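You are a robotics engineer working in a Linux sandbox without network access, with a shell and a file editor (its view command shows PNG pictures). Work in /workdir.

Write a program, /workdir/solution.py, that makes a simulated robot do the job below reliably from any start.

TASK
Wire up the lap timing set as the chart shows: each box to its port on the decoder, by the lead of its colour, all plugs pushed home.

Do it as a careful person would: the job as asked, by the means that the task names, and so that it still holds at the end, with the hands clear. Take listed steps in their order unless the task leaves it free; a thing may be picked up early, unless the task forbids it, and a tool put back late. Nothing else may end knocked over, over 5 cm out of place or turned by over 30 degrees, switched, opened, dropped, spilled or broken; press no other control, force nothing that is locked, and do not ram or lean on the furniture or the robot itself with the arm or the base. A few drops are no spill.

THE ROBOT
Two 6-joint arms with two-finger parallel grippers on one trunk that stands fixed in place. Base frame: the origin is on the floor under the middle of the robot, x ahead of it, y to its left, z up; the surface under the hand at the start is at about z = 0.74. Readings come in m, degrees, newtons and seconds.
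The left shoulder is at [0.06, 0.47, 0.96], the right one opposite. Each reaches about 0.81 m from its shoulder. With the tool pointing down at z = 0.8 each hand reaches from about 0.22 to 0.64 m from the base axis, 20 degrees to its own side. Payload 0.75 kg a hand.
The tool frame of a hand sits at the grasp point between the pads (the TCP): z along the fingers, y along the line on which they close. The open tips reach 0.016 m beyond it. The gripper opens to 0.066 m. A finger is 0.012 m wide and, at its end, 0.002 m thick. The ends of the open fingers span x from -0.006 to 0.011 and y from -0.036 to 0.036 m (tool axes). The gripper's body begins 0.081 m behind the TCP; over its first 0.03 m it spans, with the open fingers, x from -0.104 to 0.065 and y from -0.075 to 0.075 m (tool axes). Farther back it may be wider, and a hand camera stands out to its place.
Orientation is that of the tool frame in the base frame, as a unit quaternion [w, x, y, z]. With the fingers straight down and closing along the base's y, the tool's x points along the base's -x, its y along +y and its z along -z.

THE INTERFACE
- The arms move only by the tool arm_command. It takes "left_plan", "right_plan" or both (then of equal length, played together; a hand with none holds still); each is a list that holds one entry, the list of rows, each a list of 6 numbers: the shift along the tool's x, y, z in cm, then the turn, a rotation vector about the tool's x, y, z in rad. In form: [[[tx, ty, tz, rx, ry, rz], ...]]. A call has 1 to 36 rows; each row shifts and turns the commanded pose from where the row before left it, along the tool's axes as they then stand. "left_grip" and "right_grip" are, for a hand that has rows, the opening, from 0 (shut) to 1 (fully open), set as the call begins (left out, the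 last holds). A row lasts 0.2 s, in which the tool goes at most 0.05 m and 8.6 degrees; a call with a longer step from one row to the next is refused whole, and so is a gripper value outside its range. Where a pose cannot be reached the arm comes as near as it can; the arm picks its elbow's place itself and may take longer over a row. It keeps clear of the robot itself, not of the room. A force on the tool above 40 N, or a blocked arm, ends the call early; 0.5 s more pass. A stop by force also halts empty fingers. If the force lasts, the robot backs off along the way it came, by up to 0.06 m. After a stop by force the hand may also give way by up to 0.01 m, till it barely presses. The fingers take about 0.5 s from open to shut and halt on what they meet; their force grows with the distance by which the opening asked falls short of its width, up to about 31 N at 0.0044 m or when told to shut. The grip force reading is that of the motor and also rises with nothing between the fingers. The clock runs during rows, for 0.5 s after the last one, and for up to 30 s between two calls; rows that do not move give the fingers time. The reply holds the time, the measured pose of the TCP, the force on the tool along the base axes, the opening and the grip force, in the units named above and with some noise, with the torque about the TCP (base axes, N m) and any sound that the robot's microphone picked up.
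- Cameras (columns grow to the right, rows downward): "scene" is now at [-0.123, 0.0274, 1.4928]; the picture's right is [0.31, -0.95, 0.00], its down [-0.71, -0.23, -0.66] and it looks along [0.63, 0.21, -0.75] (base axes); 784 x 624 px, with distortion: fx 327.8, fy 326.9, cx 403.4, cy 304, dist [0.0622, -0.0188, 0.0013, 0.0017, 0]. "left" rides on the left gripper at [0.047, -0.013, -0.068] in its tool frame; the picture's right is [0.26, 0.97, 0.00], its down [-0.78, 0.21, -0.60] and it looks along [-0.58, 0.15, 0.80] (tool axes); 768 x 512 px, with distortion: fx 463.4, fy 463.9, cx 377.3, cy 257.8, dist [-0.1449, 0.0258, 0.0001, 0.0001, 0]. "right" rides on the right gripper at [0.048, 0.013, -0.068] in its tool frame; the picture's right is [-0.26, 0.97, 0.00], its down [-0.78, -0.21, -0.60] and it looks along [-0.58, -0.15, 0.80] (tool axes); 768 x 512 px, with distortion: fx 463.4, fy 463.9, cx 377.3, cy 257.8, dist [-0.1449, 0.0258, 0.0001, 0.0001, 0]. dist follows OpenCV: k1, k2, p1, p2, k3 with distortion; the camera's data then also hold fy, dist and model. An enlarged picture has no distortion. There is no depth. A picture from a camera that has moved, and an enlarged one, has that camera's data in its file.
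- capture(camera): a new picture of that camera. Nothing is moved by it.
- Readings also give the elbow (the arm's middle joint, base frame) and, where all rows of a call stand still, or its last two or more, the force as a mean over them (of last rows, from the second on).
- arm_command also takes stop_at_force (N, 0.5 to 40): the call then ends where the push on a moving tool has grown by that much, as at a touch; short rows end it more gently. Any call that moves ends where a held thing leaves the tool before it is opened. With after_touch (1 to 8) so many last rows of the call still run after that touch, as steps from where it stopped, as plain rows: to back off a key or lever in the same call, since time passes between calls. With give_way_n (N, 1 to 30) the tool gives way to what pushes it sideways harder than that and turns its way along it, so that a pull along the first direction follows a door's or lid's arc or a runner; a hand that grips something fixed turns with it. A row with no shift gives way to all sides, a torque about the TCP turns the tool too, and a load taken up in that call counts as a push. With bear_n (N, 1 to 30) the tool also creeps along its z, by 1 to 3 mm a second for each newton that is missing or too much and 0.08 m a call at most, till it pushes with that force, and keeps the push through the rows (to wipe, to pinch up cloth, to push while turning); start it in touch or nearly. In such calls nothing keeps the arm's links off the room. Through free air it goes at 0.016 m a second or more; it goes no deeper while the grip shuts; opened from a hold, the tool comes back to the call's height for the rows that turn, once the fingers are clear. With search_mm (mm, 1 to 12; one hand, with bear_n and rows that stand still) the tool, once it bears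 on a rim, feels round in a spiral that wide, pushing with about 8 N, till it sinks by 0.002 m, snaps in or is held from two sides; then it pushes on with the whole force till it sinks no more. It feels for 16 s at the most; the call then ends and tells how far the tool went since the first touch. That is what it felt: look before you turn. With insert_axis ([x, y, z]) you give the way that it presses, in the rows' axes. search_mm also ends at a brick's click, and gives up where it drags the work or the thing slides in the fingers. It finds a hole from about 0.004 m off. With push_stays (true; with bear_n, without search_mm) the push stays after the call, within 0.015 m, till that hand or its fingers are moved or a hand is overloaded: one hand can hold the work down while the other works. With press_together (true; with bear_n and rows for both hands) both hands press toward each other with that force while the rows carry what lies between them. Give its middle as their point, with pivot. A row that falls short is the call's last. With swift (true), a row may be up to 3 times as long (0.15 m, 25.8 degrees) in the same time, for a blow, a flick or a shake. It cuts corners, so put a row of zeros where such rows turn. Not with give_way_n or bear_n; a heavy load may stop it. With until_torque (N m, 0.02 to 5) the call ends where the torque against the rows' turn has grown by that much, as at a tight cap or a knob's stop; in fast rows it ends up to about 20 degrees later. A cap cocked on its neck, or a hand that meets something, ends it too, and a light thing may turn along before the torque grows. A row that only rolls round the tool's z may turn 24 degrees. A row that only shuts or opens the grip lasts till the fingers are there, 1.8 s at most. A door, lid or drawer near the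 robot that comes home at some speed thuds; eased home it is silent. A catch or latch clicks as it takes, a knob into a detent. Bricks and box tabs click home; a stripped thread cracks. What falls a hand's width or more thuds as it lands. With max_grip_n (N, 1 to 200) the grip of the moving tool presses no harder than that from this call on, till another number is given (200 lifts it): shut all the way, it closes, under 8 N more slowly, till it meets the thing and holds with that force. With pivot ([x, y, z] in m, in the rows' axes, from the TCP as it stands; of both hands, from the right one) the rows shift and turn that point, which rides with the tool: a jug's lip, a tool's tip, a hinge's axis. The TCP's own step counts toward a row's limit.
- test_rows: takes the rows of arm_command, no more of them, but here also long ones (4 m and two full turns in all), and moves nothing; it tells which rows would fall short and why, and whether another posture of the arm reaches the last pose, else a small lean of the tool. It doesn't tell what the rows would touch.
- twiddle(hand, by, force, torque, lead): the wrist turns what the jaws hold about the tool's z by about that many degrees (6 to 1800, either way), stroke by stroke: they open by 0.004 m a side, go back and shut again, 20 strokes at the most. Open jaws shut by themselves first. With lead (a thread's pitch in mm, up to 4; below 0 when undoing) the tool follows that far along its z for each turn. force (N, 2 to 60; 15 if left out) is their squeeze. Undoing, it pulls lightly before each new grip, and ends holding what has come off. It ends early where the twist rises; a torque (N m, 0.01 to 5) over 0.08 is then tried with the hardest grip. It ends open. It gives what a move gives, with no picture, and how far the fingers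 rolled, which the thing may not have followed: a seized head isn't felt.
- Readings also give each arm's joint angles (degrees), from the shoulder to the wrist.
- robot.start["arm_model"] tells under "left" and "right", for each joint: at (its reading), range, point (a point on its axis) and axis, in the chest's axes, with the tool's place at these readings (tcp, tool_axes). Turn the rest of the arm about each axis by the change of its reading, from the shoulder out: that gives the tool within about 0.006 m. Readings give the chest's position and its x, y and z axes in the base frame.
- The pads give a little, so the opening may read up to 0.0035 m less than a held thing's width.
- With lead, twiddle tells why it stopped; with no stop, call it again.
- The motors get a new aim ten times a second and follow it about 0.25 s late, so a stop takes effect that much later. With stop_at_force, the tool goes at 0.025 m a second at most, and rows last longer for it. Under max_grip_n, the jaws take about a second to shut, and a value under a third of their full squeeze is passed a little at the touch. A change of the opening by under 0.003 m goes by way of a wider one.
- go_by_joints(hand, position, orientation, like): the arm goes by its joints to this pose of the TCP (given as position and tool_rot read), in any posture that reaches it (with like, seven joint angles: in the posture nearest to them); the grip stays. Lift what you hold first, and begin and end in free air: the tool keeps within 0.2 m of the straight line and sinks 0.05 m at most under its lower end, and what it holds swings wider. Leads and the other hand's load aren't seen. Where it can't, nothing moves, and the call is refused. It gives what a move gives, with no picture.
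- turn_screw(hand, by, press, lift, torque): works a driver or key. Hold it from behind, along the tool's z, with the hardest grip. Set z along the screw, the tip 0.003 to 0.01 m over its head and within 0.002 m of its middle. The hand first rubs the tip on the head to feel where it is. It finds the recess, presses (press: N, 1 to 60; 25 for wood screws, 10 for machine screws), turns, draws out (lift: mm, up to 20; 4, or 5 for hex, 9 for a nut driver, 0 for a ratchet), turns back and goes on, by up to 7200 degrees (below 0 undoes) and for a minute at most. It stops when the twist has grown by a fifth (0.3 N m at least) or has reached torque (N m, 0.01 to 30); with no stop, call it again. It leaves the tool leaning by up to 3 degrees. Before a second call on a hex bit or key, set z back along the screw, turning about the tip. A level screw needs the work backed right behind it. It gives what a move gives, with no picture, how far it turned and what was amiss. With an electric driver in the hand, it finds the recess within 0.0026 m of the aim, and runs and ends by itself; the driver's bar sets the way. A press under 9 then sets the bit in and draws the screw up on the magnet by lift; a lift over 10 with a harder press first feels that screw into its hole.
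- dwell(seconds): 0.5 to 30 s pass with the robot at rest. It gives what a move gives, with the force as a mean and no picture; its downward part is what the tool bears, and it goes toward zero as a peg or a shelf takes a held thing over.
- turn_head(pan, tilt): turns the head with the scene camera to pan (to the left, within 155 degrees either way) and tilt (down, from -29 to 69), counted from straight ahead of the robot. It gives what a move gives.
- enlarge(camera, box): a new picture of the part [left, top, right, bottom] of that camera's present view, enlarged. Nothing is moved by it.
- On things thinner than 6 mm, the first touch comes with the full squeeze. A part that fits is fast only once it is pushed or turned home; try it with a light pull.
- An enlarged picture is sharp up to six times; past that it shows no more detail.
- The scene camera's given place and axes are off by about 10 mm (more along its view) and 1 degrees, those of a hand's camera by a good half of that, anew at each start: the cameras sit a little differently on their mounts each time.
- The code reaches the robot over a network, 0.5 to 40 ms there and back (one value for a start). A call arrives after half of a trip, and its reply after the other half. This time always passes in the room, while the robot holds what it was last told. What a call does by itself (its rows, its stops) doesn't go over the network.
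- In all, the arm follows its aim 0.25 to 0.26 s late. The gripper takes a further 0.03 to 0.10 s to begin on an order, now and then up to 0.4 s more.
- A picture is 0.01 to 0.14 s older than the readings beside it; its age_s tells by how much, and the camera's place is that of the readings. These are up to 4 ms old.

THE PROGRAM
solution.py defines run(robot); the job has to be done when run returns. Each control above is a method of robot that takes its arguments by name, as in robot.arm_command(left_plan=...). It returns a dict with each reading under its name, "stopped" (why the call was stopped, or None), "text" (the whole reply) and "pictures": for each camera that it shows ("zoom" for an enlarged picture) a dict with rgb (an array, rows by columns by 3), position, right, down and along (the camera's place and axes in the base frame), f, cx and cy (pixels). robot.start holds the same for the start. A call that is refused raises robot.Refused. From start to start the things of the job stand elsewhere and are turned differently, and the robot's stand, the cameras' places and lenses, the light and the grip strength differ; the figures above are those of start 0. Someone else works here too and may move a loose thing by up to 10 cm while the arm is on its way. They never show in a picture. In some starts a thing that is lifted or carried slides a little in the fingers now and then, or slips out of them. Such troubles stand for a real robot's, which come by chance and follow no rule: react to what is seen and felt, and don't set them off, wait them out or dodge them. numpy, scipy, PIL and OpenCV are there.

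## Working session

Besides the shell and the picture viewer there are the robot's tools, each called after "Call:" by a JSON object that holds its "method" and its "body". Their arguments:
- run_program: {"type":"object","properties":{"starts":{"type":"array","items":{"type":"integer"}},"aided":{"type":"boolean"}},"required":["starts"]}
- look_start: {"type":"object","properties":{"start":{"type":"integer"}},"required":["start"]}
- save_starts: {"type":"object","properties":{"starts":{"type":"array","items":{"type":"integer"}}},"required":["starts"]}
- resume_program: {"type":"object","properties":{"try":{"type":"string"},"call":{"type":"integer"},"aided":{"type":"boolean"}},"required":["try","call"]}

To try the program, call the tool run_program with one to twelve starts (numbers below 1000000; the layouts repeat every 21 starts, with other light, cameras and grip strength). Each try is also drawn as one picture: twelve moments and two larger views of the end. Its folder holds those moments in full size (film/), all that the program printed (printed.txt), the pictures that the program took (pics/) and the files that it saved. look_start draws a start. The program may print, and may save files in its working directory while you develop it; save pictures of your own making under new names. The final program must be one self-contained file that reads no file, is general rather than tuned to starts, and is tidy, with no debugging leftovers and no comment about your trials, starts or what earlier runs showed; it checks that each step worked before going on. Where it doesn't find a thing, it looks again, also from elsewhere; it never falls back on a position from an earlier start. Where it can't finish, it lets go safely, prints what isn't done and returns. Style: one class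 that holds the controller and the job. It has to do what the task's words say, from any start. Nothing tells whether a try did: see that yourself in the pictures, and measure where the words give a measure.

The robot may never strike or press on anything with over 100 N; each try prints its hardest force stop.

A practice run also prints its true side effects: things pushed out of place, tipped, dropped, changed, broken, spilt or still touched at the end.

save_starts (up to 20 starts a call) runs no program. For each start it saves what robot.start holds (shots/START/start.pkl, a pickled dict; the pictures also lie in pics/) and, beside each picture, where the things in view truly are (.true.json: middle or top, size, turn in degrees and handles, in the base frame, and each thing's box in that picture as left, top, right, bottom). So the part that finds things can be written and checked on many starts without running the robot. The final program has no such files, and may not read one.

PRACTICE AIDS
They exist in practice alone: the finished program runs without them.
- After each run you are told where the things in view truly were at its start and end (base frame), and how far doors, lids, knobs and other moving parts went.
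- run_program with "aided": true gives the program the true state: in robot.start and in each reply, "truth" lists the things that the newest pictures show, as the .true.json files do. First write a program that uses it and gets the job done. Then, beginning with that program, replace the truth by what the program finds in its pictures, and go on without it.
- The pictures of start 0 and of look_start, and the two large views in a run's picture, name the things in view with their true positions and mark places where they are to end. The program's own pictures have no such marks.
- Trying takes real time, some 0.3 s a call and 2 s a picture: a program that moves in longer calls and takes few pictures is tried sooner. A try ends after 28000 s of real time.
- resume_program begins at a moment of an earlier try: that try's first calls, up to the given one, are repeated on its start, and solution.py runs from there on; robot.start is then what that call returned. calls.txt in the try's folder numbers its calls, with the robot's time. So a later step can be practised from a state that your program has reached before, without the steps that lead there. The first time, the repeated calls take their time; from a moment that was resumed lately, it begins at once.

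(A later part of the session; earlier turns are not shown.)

```bash
cd /workdir; ls; wc -l p1.py p3.py p4.py dev.py
```

```text
__pycache__
ba1.py
ba2.py
ba3.py
ba4.py
ba6.pkl
dev.py
exp.py
exp2.py
fake.py
geo.py
gl.py
ins.py
k1.py
k2.py
k3.py
k4.py
k5.py
k6.py
kin.py
km.py
km2.py
labels.pkl
lay.py
mont.py
montage.py
mosaic0.png
old
p1.py
p3.py
p4.py
pics
pk.py
reg6.pkl
rp.py
runs
shots
solution.py
start0
t1.py
t2.py
t3.py
t4.py
t5.py
t6.py
t7.py
t8.py
th_left.pkl
th_right.pkl
top.py
tx.py
view
vv.py
w0.pkl
  532 p1.py
  166 p3.py
  621 p4.py
   71 dev.py
 1390 total
```

```bash
cd /workdir; cat p1.py
```

```text
"""Wires up the lap timing set: each box to its port on the decoder, by the lead of its colour.

The printed labels on the fronts calibrate the cameras and the arms (one Kalman filter for all).
The head camera finds the plugs, a hand camera guides each grasp and each insertion.
Lengths are in metres and angles in radians unless a name or a comment says otherwise; poses are 4 x 4 matrices.
"""
from contextlib import suppress
from itertools import chain as chain_of

import cv2
import numpy as np
from scipy.spatial.transform import Rotation

HANDS = ("left", "right")
OUTWARD = {"left": 1, "right": -1}
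UP = np.array([0.0, 0.0, 1.0])

# The rack's frame: origin in the decoder's middle port, x into the fronts, y to the left.
PORT_HEIGHT = 0.045
LEADS = {  # the chart's rows: label, where the two ports are along the rack, and the pin's length, width and height
    "yellow": dict(word="LOOP", decoder=0.10, box=0.3702, pin=(0.030, 0.00635, 0.00635)),
    "red": dict(word="POWER", decoder=0.05, box=0.2351, pin=(0.010, 0.0055, 0.0055)),
    "blue": dict(word="BOARD", decoder=0.0, box=-0.215, pin=(0.009, 0.012, 0.0045)),
    "green": dict(word="LIGHTS", decoder=-0.05, box=-0.3177, pin=(0.014, 0.0035, 0.0035)),
    "white": dict(word="HORN", decoder=-0.10, box=-0.4022, pin=(0.014, 0.0035, 0.0035)),
}
PORTS = [(colour, side) for colour in LEADS for side in ("decoder", "box")]
BODIES = {colour: (0.016, 0.012) if colour == "blue" else (0.014, 0.014) for colour in LEADS}  # width, height
BODY_LENGTH, BOOT_LENGTH, BOOT_WIDTH = 0.030, 0.010, 0.008
PAINTS = {  # log(red / green) and log(blue / green), less those of the table
    "yellow": (-0.03, -1.3), "red": (0.8, 0.15), "blue": (-0.67, 0.86), "green": (-1.1, -0.3), "white": (-0.22, 0.23),
}

# A fingertip in the tool's frame, with y counted from the pad: its outline as the hand's camera sees it.
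FINGER = np.array([(12.6, 9.5, -4.5), (8.0, 1.5, 16.1), (7.8, 0.2, 16.3), (-2.3, 0.2, 16.4), (-5.4, 0.2, -4.5),
                   (-5.4, 9.5, -4.5)]) / 1000
FINGER_ROOT = np.array([(-10, 0, -40), (6, 0, -40), (20, 6, -40), (20, 24, -40), (-10, 24, -40)]) / 1000
GRIPPER = np.array([(x, side * y, z) for side in (-1, 1)  # its corners that stand out farthest
                    for x, y, z in ((8, 16, 16), (-3, 16, 16), (25, 75, -81), (-25, 75, -81), (65, 35, -62), (-104, 40, -103))]) / 1000
FINGERTIPS = (0, 0, 0.012)
FULL_GAP, TIP_CLEARANCE = 0.066, 0.0015
STAND = (0.195, 0.875)  # the robot's own stand fills the room up to this x and z

TILT = np.radians(40)  # of the fingers from the vertical, so that the hand stays behind the plug it pushes in
HOVER, CLOSE_LOOK, CRUISE = 0.085, 0.035, 0.875  # two heights over a grasp, and the TCP's z while it travels
GATE = 0.026  # from the tip to the port, where the held plug is measured for the last time
HOME = 0.0015  # a plug that looks farther than this from its seat is pushed again
PATIENCE = 10  # setbacks before a port is left alone
PARK = (0.34, 0.47, 1.0)
USUAL_JOINTS = np.radians([40, 30, 110, 100, -25, 100])
UNWOUND_JOINTS = np.radians([40, 30, 90, 0, 90, 40])
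USUAL_STYLE = (TILT, 0.0, USUAL_JOINTS)  # of a grasp: the fingers' tilt, the hand's turn against the plug, the arm's posture
STYLES = [(tilt, flip, near) for tilt in (TILT, TILT / 2, 0.0) for flip in (0.0, np.pi) for near in (USUAL_JOINTS, UNWOUND_JOINTS)]
STIFFNESS = np.array([215.0, 280.0, 230.0])  # of the three big joints, N m per radian
USUAL_FRICTION = np.radians([(0, -0.5, -0.3), (0.18, 0.8, 0.35)])  # three big joints: their sag, and their play each way
ON_TABLE = (0.001, 0.05, 0.15, 0.005, 0.005, 0.002)  # how far a plug may be from where it is expected, as a twist
IN_HAND = (0.001, 0.1, 0.012, 0.004, 0.0007, 0.003)
FIT_NOISE = np.array([0, 0.05, 0, 0, 0, 0.002])  # from above, smaller changes of a plug's pitch and height cannot be told
IN_PORT = (0.001, 0.03, 0.03, 0.004, 0.0007, 0.0007)

# Labels: the letters' left edges in hundredths of their height, and that height on the decoder and on the box.
WORDS = {
    "LOOP": ((-113, -66, 1, 68), 0.01388, 0.01705),
    "POWER": ((-159, -101, -37, 56, 107), 0.01238, 0.0170),
    "BOARD": ((-155, -91, -29, 37, 101), 0.01278, 0.0170),
    "LIGHTS": ((-157, -107, -79, -12, 52, 106), 0.01263, 0.01596),
    "HORN": ((-127, -59, 8, 72), 0.01388, 0.0170),
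}
LABEL_DROP = {"decoder": 0.02472, "box": 0.02578}
GLYPHS = {
    "A": "22,101 0,1 13,1 18,25 38,25 43,1 54,1 35,99 | 27,78 34,35 20,35",
    "B": "1,99 1,1 29,1 39,3 49,12 52,25 49,44 37,53 45,58 49,65 49,87 42,95 35,99"
         " | 14,48 29,48 36,42 39,25 33,12 14,12 | 14,89 28,89 35,84 37,70 32,61 14,59",
    "D": "1,100 1,1 37,1 47,11 51,24 51,85 44,93 36,98 | 14,89 32,87 37,77 37,21 34,14 27,10 14,10",
    "E": "1,99 1,1 38,1 38,10 14,10 14,47 34,47 34,57 14,57 14,89 38,89 38,99",
    "G": "14,100 5,90 1,76 1,31 3,13 9,4 18,-1 32,-1 43,9 46,0 53,0 53,49 28,49 28,40 41,38 41,20 33,11 26,9"
         " 17,14 14,31 17,84 22,89 33,89 39,82 39,68 52,68 52,88 45,96 37,100",
    "H": "1,99 1,1 14,1 14,46 39,46 39,1 53,1 53,99 40,99 40,57 14,57 14,99",
    "I": "1,99 1,1 13,1 13,99",
    "L": "1,99 1,1 38,1 38,10 14,10 14,99",
    "N": "1,99 1,1 11,1 11,67 40,1 49,1 49,99 38,99 38,36 10,99",
    "O": "28,101 9,96 3,88 0,74 0,27 3,12 11,3 26,-1 38,-1 48,7 54,19 54,30 52,86 43,98"
         " | 27,90 38,86 41,76 41,19 37,13 30,10 18,13 14,26 14,81 19,88",
    "P": "32,99 0,99 0,0 13,0 13,46 38,49 46,56 49,64 47,88 40,96 | 14,90 29,90 35,84 35,66 30,57 14,57",
    "R": "1,100 1,1 14,1 14,46 24,46 38,1 50,1 37,49 48,63 48,87 42,94 33,98 | 14,90 29,90 35,83 35,68 28,58 14,58",
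    "S": "22,100 11,97 4,91 1,82 1,71 6,58 35,31 37,17 33,11 24,9 17,15 12,30 1,28 3,12 10,3 20,-1 30,-1 40,2"
         " 47,9 50,19 50,30 41,45 15,69 13,81 17,87 27,89 34,83 37,71 48,74 48,78 40,95",
    "T": "1,100 1,89 17,89 17,1 30,1 30,89 47,89 47,100",
    "W": "1,100 16,1 27,1 41,72 55,1 65,1 81,100 70,100 59,30 46,99 36,99 22,30 12,100",
}

# The filter's state: the rack (x, y, z, yaw), the head camera's error, and for each arm its joint offsets,
# its camera's error, a shift of its foot, and what is left over at the pose of its latest picture.
RACK, HEAD = slice(0, 4), slice(4, 10)
OFFSETS = {"left": slice(10, 16), "right": slice(31, 37)}
MOUNT = {"left": slice(16, 22), "right": slice(37, 43)}
FOOT = {"left": slice(22, 25), "right": slice(43, 46)}
LOCAL = {"left": slice(25, 31), "right": slice(46, 52)}
LOCAL_SPREAD = np.array([0.002] * 3 + [0.0004] * 3)
ARM_SPREAD = np.r_[[0.015] * 3, [0.035] * 3, [0.01] * 3, [0.005] * 3, [0.002] * 3, LOCAL_SPREAD]
SPREAD = np.r_[0.04, 0.08, 0.003, 0.06, [0.015] * 3, [0.01] * 3, ARM_SPREAD, ARM_SPREAD]


def pose_of(axes=np.eye(3), at=(0, 0, 0)):
    pose = np.eye(4)
    pose[:3, :3], pose[:3, 3] = axes, at
    return pose


def turn(vector):
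    return cv2.Rodrigues(np.array(vector, float))[0]


def twist(values):
    """The pose that turns by the first three values and shifts by the last three."""
    return pose_of(turn(values[:3]), values[3:])


def untwist(pose):
    return np.r_[Rotation.from_matrix(pose[:3, :3]).as_rotvec(), pose[:3, 3]]


def inverse(pose):
    return pose_of(pose[:3, :3].T, -pose[:3, :3].T @ pose[:3, 3])


def carry(pose, points):
    return np.asarray(points) @ pose[:3, :3].T + pose[:3, 3]


def shifted(pose, x=0.0, y=0.0, z=0.0):
    """The pose moved along the axes of the frame that it is given in."""
    return pose_of(at=(x, y, z)) @ pose


def distance(pose, other):
    return np.linalg.norm(pose[:3, 3] - other[:3, 3])


def yaw_of(pose):
    return np.arctan2(pose[1, 0], pose[0, 0])


def slopes(function, values, step=1e-5):
    """A function's flattened value and its Jacobian."""
    value = function(values).ravel()
    return value, np.transpose([(function(values + step * unit).ravel() - value) / step for unit in np.eye(len(values))])


def project(view, points):
    """Pixels of points that are given in the camera's frame; far outside the picture for those it cannot see."""
    depth = np.maximum(points[..., 2], 1e-3)
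    x, y = points[..., 0] / depth, points[..., 1] / depth
    k1, k2, p1, p2 = view.get("dist", np.zeros(5))[:4]
    square = x * x + y * y
    gain = 1 + k1 * square + k2 * square * square
    column = view["f"] * (x * gain + 2 * p1 * x * y + p2 * (square + 2 * x * x)) + view["cx"]
    row = view.get("fy", view["f"]) * (y * gain + 2 * p2 * x * y + p1 * (square + 2 * y * y)) + view["cy"]
    return np.where((square < 2.2)[..., None], np.stack([column, row], -1), -1e4)


def within(view, pixels, border=1):
    height, width = view["rgb"].shape[:2]
    return ((pixels > border) & (pixels < (width - 1 - border, height - 1 - border))).all(-1)


def sample(image, pixels):
    return cv2.remap(image, pixels.astype(np.float32), None, cv2.INTER_LINEAR, borderMode=cv2.BORDER_REPLICATE)


def outline(width, height, bevel=0.0002):
    """Points around a section: a circle where width and height agree, else a rectangle with rounded corners."""
    radius = width / 2 if width == height else bevel
    angles = (np.arange(24) + 0.5) * np.pi / 12
    around = np.c_[np.cos(angles), np.sin(angles)]
    return around * radius + np.sign(around) * (width / 2 - radius, height / 2 - radius)


def front_mark(layers, margin, x=0.0):
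    """A pattern on the fronts, from layers of (polygons in the rack's y and z, shade)."""
    def lift(points):
        return np.c_[np.full(len(points), x), points]
    corners = np.vstack([polygon for polygons, _ in layers for polygon in polygons])
    low, high = corners.min(0) - margin, corners.max(0) + margin
    cell = lift([low, (high[0], low[1]), high, (low[0], high[1])])
    return dict(layers=[([lift(polygon) for polygon in polygons], shade) for polygons, shade in layers],
                cell=cell, centre=cell.mean(0))


def front_marks():
    """The ten labels as whole words, and the finer marks: their letters and the ports."""
    words, details = [], []
    for colour, lead in LEADS.items():
        starts, *heights = WORDS[lead["word"]]
        for side, height in zip(("decoder", "box"), heights):
            ink = -1 if side == "box" and colour in ("yellow", "white") else 1
            letters = []
            for letter, start in zip(lead["word"], starts):
                parts = [np.array([corner.split(",") for corner in part.split()], float) for part in GLYPHS[letter].split("|")]
                letters.append([(part + (start, -50)) * (-height / 100, height / 100) + (lead[side], -LABEL_DROP[side])
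                                for part in parts])
            words.append(front_mark([(sum(letters, []), ink)], 0.15 * height))
            details += [front_mark([(parts, ink)], (0.1 * height, 0.2 * height))
                        for letter, parts in zip(lead["word"], letters) if letter != "I"]
            _, width, height = lead["pin"]
            rim, hole = (outline(width + grown, height + grown) + (lead[side], 0) for grown in (0.0023, 0.0007))
            details.append(front_mark([([rim], 0.4 + 0.4 * ink), ([hole], -1)], 0.0015, x=-0.0004))
    return words, details


def finger_marks(gap):
    marks = []
    for side in (-1, 1):
        def place(points):
            return (points + (0, gap / 2, 0)) * (1, side, 1)
        cell = place(np.array([(-4, -4, 16), (13, -4, 16), (13, 7, 16), (-4, 7, 16)]) / 1000)
        marks.append(dict(layers=[([place(FINGER)], -1)], cell=cell, centre=place(FINGER[2]),
                          solid=place(np.vstack([FINGER, FINGER_ROOT]))))
    return marks


def match(view, mark, to_camera, reach):
    """Where a mark's centre shows within reach (pixels, each way) of its expected place, and how well it fits."""
    cell = project(view, carry(to_camera, mark["cell"]))
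    if (cell < -5e3).any() or not 30 < cv2.contourArea(cell.astype(np.float32)) < 6e4:
        return None, 0
    corner = np.floor(cell.min(0)).astype(int)
    size = np.ceil(cell.max(0)).astype(int) - corner + 1
    low = np.maximum(corner - reach, 0)
    high = np.minimum(corner + size + reach, view["grey"].shape[::-1])
    if (high - low < size + 2).any():
        return None, 0
    canvas = np.zeros(size[::-1] * 4, np.float32)
    for polygons, shade in mark["layers"]:
        drawn = [(project(view, carry(to_camera, polygon)) - corner) * 64 + 24 for polygon in polygons]
        cv2.fillPoly(canvas, [np.round(polygon).astype(np.int32) for polygon in drawn], shade, shift=4)
    pattern = cv2.GaussianBlur(cv2.resize(canvas, tuple(size), interpolation=cv2.INTER_AREA), (0, 0), 1.0)
    mask = cv2.fillConvexPoly(np.zeros_like(pattern), np.round(cell - corner).astype(np.int32), 1)
    scores = cv2.matchTemplate(view["grey"][low[1]:high[1], low[0]:high[0]], pattern, cv2.TM_CCOEFF_NORMED, mask=mask)
    scores[~(np.abs(scores) <= 1)] = 0
    row, column = np.unravel_index(scores.argmax(), scores.shape)
    if not (0 < row < len(scores) - 1 and 0 < column < scores.shape[1] - 1):
        return None, 0
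    peak = np.array([column + summit(*scores[row, column - 1:column + 2]), row + summit(*scores[row - 1:row + 2, column])])
    return project(view, carry(to_camera, mark["centre"])) + low + peak - corner, scores[row, column]


def summit(before, top, after):
    """Where a parabola through three samples peaks, counted from the middle one."""
    return 0.5 * (before - after) / np.minimum(before - 2 * top + after, -1e-9)


def fuse(predict, seen, noise, mean, cov, start=None, rounds=3):
    """Iterated Kalman update that discounts outliers. Rows of seen belong together; also returns their misfits."""
    estimate = mean if start is None else start
    weights = np.ones(len(seen))
    for _ in range(rounds):
        value, jacobian = slopes(predict, estimate)
        innovation = seen.ravel() - value + jacobian @ (estimate - mean)
        for _ in range(5):
            variance = np.repeat(noise ** 2 / weights, seen[0].size)
            gain = np.linalg.solve(jacobian @ cov @ jacobian.T + np.diag(variance), jacobian @ cov).T
            step = gain @ innovation
            misfit = np.linalg.norm((innovation - jacobian @ step).reshape(len(seen), -1), axis=1) / noise
            weights = 1 / (1 + (misfit / 2.5) ** 2)
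        estimate = mean + step
    cov = cov - gain @ jacobian @ cov
    return estimate, (cov + cov.T) / 2, misfit


def ramp(values, low, high):
    return np.clip((values - low) / (high - low), 0, 1)


def paint_maps(rgb):
    """For each lead's colour, and for black, how surely each pixel has it. The brown table is the yardstick."""
    logs = np.log(cv2.GaussianBlur(rgb.astype(np.float32), (0, 0), 0.7) + 8)
    light = logs[..., 1]
    tint = logs[..., ::2] - light[..., None]
    brown = (tint[..., 0] > 0.08) & (tint[..., 0] < 0.5) & (tint[..., 1] < -0.08) & (tint[..., 1] > -0.55)
    if brown.sum() < 500:
        brown[:] = True
    brown &= light > np.percentile(light[brown], 85) - 0.6
    tint -= np.median(tint[brown], axis=0)
    table = (brown & (np.abs(tint).max(-1) < 0.12)).astype(np.float32)
    share, total = (cv2.blur(cv2.blur(image, (61, 61)), (61, 61)) for image in (table, table * light))
    light = light - (total + 0.01 * np.median(light[brown])) / (share + 0.01)
    maps = {"black": ramp(-light, 0.6, 1.0)}
    for colour, (red, blue) in PAINTS.items():
        square = red * red + blue * blue
        along = (tint[..., 0] * red + tint[..., 1] * blue) / square
        across = np.abs(tint[..., 0] * blue - tint[..., 1] * red) / square
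        if colour == "white":
            maps[colour] = ramp(light, 0.0, 0.25) * ramp(along, 0.25, 0.55) * ramp(-np.hypot(along - 0.9, across), -1.0, -0.7)
        else:
            least = {"yellow": -0.7, "red": -1.6}.get(colour, -1.0)
            maps[colour] = ramp(along, 0.25, 0.5) * ramp(0.55 * along - across, 0, 0.08) * ramp(light, least, least + 0.3)
    return {name: image.astype(np.float32) for name, image in maps.items()}


def patch(length, width, step=0.002):
    """A grid of points in a plug's x and y."""
    x, y = np.meshgrid(np.arange(length[0], length[1] + 1e-6, step), np.arange(width[0], width[1] + 1e-6, step))
    return np.c_[x.ravel(), y.ravel()]


def plug_parts(colour):
    """Body, pin and boot as convex clouds in the plug's frame: origin in the body's middle, x toward the tip."""
    def rod(start, end, width, height, bevel, rear, front):
        rings = ((start, rear), (start + rear, 0), (end - 2 * front, 0), (end, front))
        return np.vstack([np.insert(outline(width - 2 * less, height - 2 * less, bevel), 0, x, axis=1) for x, less in rings])
    end = BODY_LENGTH / 2
    length, *section = LEADS[colour]["pin"]
    bevel = 0.0012 if colour == "blue" else 0.0002
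    return (rod(-end, end, *BODIES[colour], bevel, 0.6 * bevel, 0.4 * bevel),
            rod(end, end + length, *section, 0.0002, 0, 0.0003 if colour == "blue" else 0.001),
            rod(-end - BOOT_LENGTH, -end, BOOT_WIDTH, BOOT_WIDTH, 0, 0.0012, 0))


def hull_of(view, to_camera, cloud):
    return cv2.convexHull(project(view, carry(to_camera, cloud)).astype(np.float32))


def contour(view, to_camera, cloud, hiding):
    """Points along a convex cloud's silhouette that no hull in hiding covers, with their pixels and outward normals."""
    pixels = project(view, carry(to_camera, cloud))
    order = cv2.convexHull(pixels.astype(np.float32), returnPoints=False).ravel()
    order = np.r_[order, order[0]]
    run = np.r_[0, np.cumsum(np.linalg.norm(np.diff(pixels[order], axis=0), axis=1))]
    stations = np.arange(0, run[-1], 4.0)
    points = np.transpose([np.interp(stations, run, cloud[order, axis]) for axis in range(3)])
    pixels = project(view, carry(to_camera, points))
    ahead, behind = np.roll(pixels, -1, 0) - pixels, pixels - np.roll(pixels, 1, 0)
    normals = (ahead + behind)[:, ::-1] * (1, -1)
    normals /= np.linalg.norm(normals, axis=1)[:, None] + 1e-9
    normals *= np.sign(np.sum(normals * (pixels - pixels.mean(0)), axis=1))[:, None]
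    keep = within(view, pixels, 4) & (np.sum(ahead * behind, axis=1) > 0.8 * np.linalg.norm(ahead, axis=1) * np.linalg.norm(behind, axis=1))
    for hull in hiding:
        keep &= np.array([cv2.pointPolygonTest(hull, tuple(pixel), True) < -3 for pixel in pixels])
    return points[keep], pixels[keep], normals[keep]


def edge_offsets(pixels, normals, reach, rgb=None, paint=None):
    """How far along each normal the strongest edge lies, and whether it is a clear one.

    An edge is a step in the colour picture, or the end of the paint, or both if both are given."""
    steps = np.arange(-reach - 3, reach + 4)
    places = pixels[:, None] + steps[:, None] * normals[:, None]
    strength = 1
    if rgb is not None:
        profiles = sample(rgb, places).astype(np.float32)
        strength = np.linalg.norm(profiles[:, 1:-3] - profiles[:, 3:-1], axis=-1) / 80
    if paint is not None:
        profiles = sample(paint, places)
        fall = profiles[:, :-4] - profiles[:, 4:]
        strength = strength * (fall if rgb is None else ramp(fall, 0, 0.3))
    best = (strength[:, 1:-1] * (1 - 0.3 * np.abs(steps[3:-3]) / reach)).argmax(1) + 1
    before, top, after = (strength[np.arange(len(best)), best + shift] for shift in (-1, 0, 1))
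    return steps[best + 2] + summit(before, top, after), (top > 0.2) & (top >= before) & (top >= after)


def fit_plug(view, to_camera, colour, spread, reach):
    """Fits a plug's outline to a picture. Returns the twist from its expected pose, and the share of the body's
    outline that then lies on edges. Spread tells how far each part of that twist may go."""
    (body, *others), shift, share = plug_parts(colour), np.zeros(6), 0.0
    for stage, span in enumerate((reach, reach, 10, 5, 3, 3, 2)):
        pose, rgb = to_camera @ twist(shift), view["rgb"] if stage >= 4 else None
        traces = [contour(view, pose, body, view["fingers"])]
        if len(traces[0][0]) < 8:
            return shift, 0.0
        edges = [edge_offsets(*traces[0][1:], span, rgb, view["paint"][colour])]
        for part in others if stage >= 4 else ():
            trace = contour(view, pose, part, view["fingers"] + [hull_of(view, pose, body)])
            if len(trace[0]):
                traces.append(trace)
                edges.append(edge_offsets(*trace[1:], span, rgb))
        points, pixels, normals = (np.concatenate(column) for column in zip(*traces))
        offsets, clear = (np.concatenate(column) for column in zip(*edges))
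        if clear.sum() < 8:
            return shift, 0.0

        def predict(values):
            return np.sum((project(view, carry(to_camera @ twist(values), points)) - pixels) * normals, axis=1)[clear]
        noise = np.full(clear.sum(), 0.6 if stage >= 4 else 1 + span / 4)
        freedom = np.multiply(spread, 1 if stage >= 3 else (1, 0.2, 1, 1, 1, 0.3))
        shift, _, misfit = fuse(predict, offsets[clear, None], noise, np.zeros(6), np.diag(freedom ** 2), shift, rounds=1)
        clear[clear] = misfit < 2.5
        share = clear[:len(traces[0][0])].mean()
    return shift, share


def distinct(plugs):
    """The plugs, best first, without those that are a better one seen again."""
    kept = []
    for plug in sorted(plugs, key=lambda plug: -plug["score"]):
        if all(plug["colour"] != other["colour"] or distance(plug["pose"], other["pose"]) > 0.014 for other in kept):
            kept.append(plug)
    return kept


def arm_chain(model, chest):
    """An arm's six turning joints in the base frame."""
    turning = [index for index, axis in enumerate(model["axis"]) if np.any(axis)]
    axes = np.array(model["axis"])[turning]
    tool = Rotation.from_matrix(np.transpose(model["tool_axes"])).as_matrix()
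    return dict(turning=turning, zero=np.radians(model["at"])[turning], limits=np.radians(model["range"])[turning],
                points=np.array(model["point"])[turning] + chest, axes=axes / np.linalg.norm(axes, axis=1)[:, None],
                tool=pose_of(tool, np.add(model["tcp"], chest)))


def forward(chain, joints, with_jacobian=False):
    pose, axes, points = np.eye(4), [], []
    for axis, point, angle in zip(chain["axes"], chain["points"], joints - chain["zero"]):
        axes.append(pose[:3, :3] @ axis)
        points.append(carry(pose, point))
        rotation = turn(axis * angle)
        pose = pose @ pose_of(rotation, point - rotation @ point)
    pose = pose @ chain["tool"]
    if with_jacobian:
        return pose, np.c_[axes, np.cross(axes, pose[:3, 3] - np.array(points))].T
    return pose


def solve(chain, pose, joints):
    """Joint angles for a tool pose, by Newton's method from the given ones; None where it is out of reach."""
    for _ in range(30):
        now, jacobian = forward(chain, joints, True)
        error = np.r_[cv2.Rodrigues(pose[:3, :3] @ now[:3, :3].T)[0].ravel(), pose[:3, 3] - now[:3, 3]]
        if np.abs(error).max() < 5e-5:
            return joints
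        step = np.linalg.solve(jacobian.T @ jacobian + 1e-5 * np.eye(6), jacobian.T @ error)
        joints = joints + step * min(1, 0.3 / np.abs(step[:3]).max(), 0.8 / np.abs(step).max())
    return joints if np.abs(error).max() < 2e-3 else None


def place_tcp(chain, position, joints):
    """The joint angles with the first three changed so that the TCP is at a position."""
    for _ in range(4):
        now, jacobian = forward(chain, joints, True)
        lever = jacobian[3:, :3]
        step = np.linalg.solve(lever.T @ lever + 1e-5 * np.eye(3), lever.T @ (position - now[:3, 3]))
        joints = joints + np.r_[step.clip(-0.3, 0.3), 0, 0, 0]
    return joints


def waypoints(chain, start, goal, stride):
    """Joint angles along a way on which the TCP goes straight and the wrist's joints turn evenly.

    A straight wrist would leave two joints undecided, so it is passed in one plain bend."""
    begin, end = (forward(chain, joints)[:3, 3] for joints in (start, goal))
    count = int(max(np.linalg.norm(end - begin) / stride, np.abs(goal - start).max() / 0.16)) + 1
    way = [start]
    for share in np.arange(1, count + 1) / count:
        joints = start + share * (goal - start)
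        side = np.copysign(1, joints[4])
        for bend in ((-0.035, 0.096) if side * way[-1][4] < 0 else ()) + (max(abs(joints[4]), 0.045),):
            way.append(place_tcp(chain, begin + share * (end - begin), np.r_[joints[:4], side * bend, joints[5]]))
    return way[1:]


def margin(chain, joints):
    """How far the nearest joint is from its limit, or the elbow or the wrist from being straight."""
    return min((joints - chain["limits"][:, 0]).min(), (chain["limits"][:, 1] - joints).min(), (joints[2] - 0.3) / 2,
               1.5 * abs(joints[4]) - 0.03)


def posture(chain, pose, near):
    """The joint angles for a tool pose whose wrist is wound most like near. They may pass a limit a little."""
    joints = solve(chain, pose, near)
    if joints is None:
        return None
    wrists = np.array([joints[3:], joints[3:] * (1, -1, 1) + (np.pi, 0, np.pi)])
    wrists = (wrists + np.pi) % (2 * np.pi) - np.pi
    wrists = np.vstack([wrists + 2 * np.pi * np.array([a, 0, b]) for a in (-1, 0, 1) for b in (-1, 0, 1)])
    beyond = np.abs(wrists - wrists.clip(*chain["limits"][3:].T)).sum(1)
    change = wrists - near[3:]
    cost = 60 * beyond + np.abs(change).sum(1) + 3 * np.abs(change[:, 0] + change[:, 2])
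    return np.r_[joints[:3], wrists[cost.argmin()]]


def tool_axes(yaw, tilt):
    """The fingers point down, tilted ahead, and the hand's camera rides above them."""
    return turn(yaw * UP) @ turn((0, -tilt, 0)) @ np.diag([1.0, -1.0, -1.0])


def grasp_of(colour, tilt=TILT, along=0.0, skew=0.0):
    """The tool's pose in a lying plug's frame, with the pads this far ahead of the body's middle and turned by skew."""
    axes = tool_axes(0, tilt)
    tips = FINGER[2:4] @ axes.T
    place = (0.0055 * np.sin(tilt) - tips[:, 0].mean(), 0, TIP_CLEARANCE - tips[:, 2].min() - BODIES[colour][1] / 2)
    return pose_of(turn(skew * UP), (along, 0, 0)) @ pose_of(axes, place)


def between_pads(held):
    """A plug's pose in the tool's frame, centred and squared as the shut fingers leave it."""
    axis = held[:3, 0] * (1, 0, 1)
    axis, side = axis / np.linalg.norm(axis), np.array([0, np.sign(held[1, 1]), 0])
    return pose_of(np.c_[axis, side, np.cross(axis, side)], held[:3, 3] * (1, 0, 1))


def tip_of(colour):
    return BODY_LENGTH / 2 + LEADS[colour]["pin"][0]


def paint_at(view, to_camera, points, colours):
    """How surely any of the colours shows at each of the points."""
    pixels = project(view, carry(to_camera, points))
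    return np.max([sample(view["paint"][colour], pixels[None])[0] for colour in colours], axis=0) * within(view, pixels)


def overlaid(view, to_camera, colour):
    """The places along a plug at which another lead's cable lies over it. The steel pin would pass for white."""
    places, others = [], set(LEADS) - {colour}
    for length, half, height, colours in (((-0.013, 0.013), 0.004, BODIES[colour][1] / 2, others),
                                          ((0.018, tip_of(colour) - 0.001), 0.001, 0.002, others - {"white"})):
        for x in np.arange(*length, 0.001):
            points = np.array([(x, y, height) for y in np.linspace(-half, half, 9)])
            foreign = (paint_at(view, to_camera, points, colours) > 0.9) & (paint_at(view, to_camera, points, [colour]) < 0.3)
            if foreign.mean() > (0.3 if half > 0.002 else 0.7):
                places.append(x)
    return np.array(places)


def flanks(view, to_camera, length, width=(0.010, 0.014)):
    """How much cable shows beside a stretch of a plug, to its left and to its right (m of a cable's run along it)."""
    strip = np.insert(patch(length, width, 0.001), 2, 0.007, axis=1)
    return np.array([paint_at(view, to_camera, strip * (1, side, 1), LEADS).mean() for side in (1, -1)]) * np.ptp(length)


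class Setback(Exception):
    """A step has not worked."""
```

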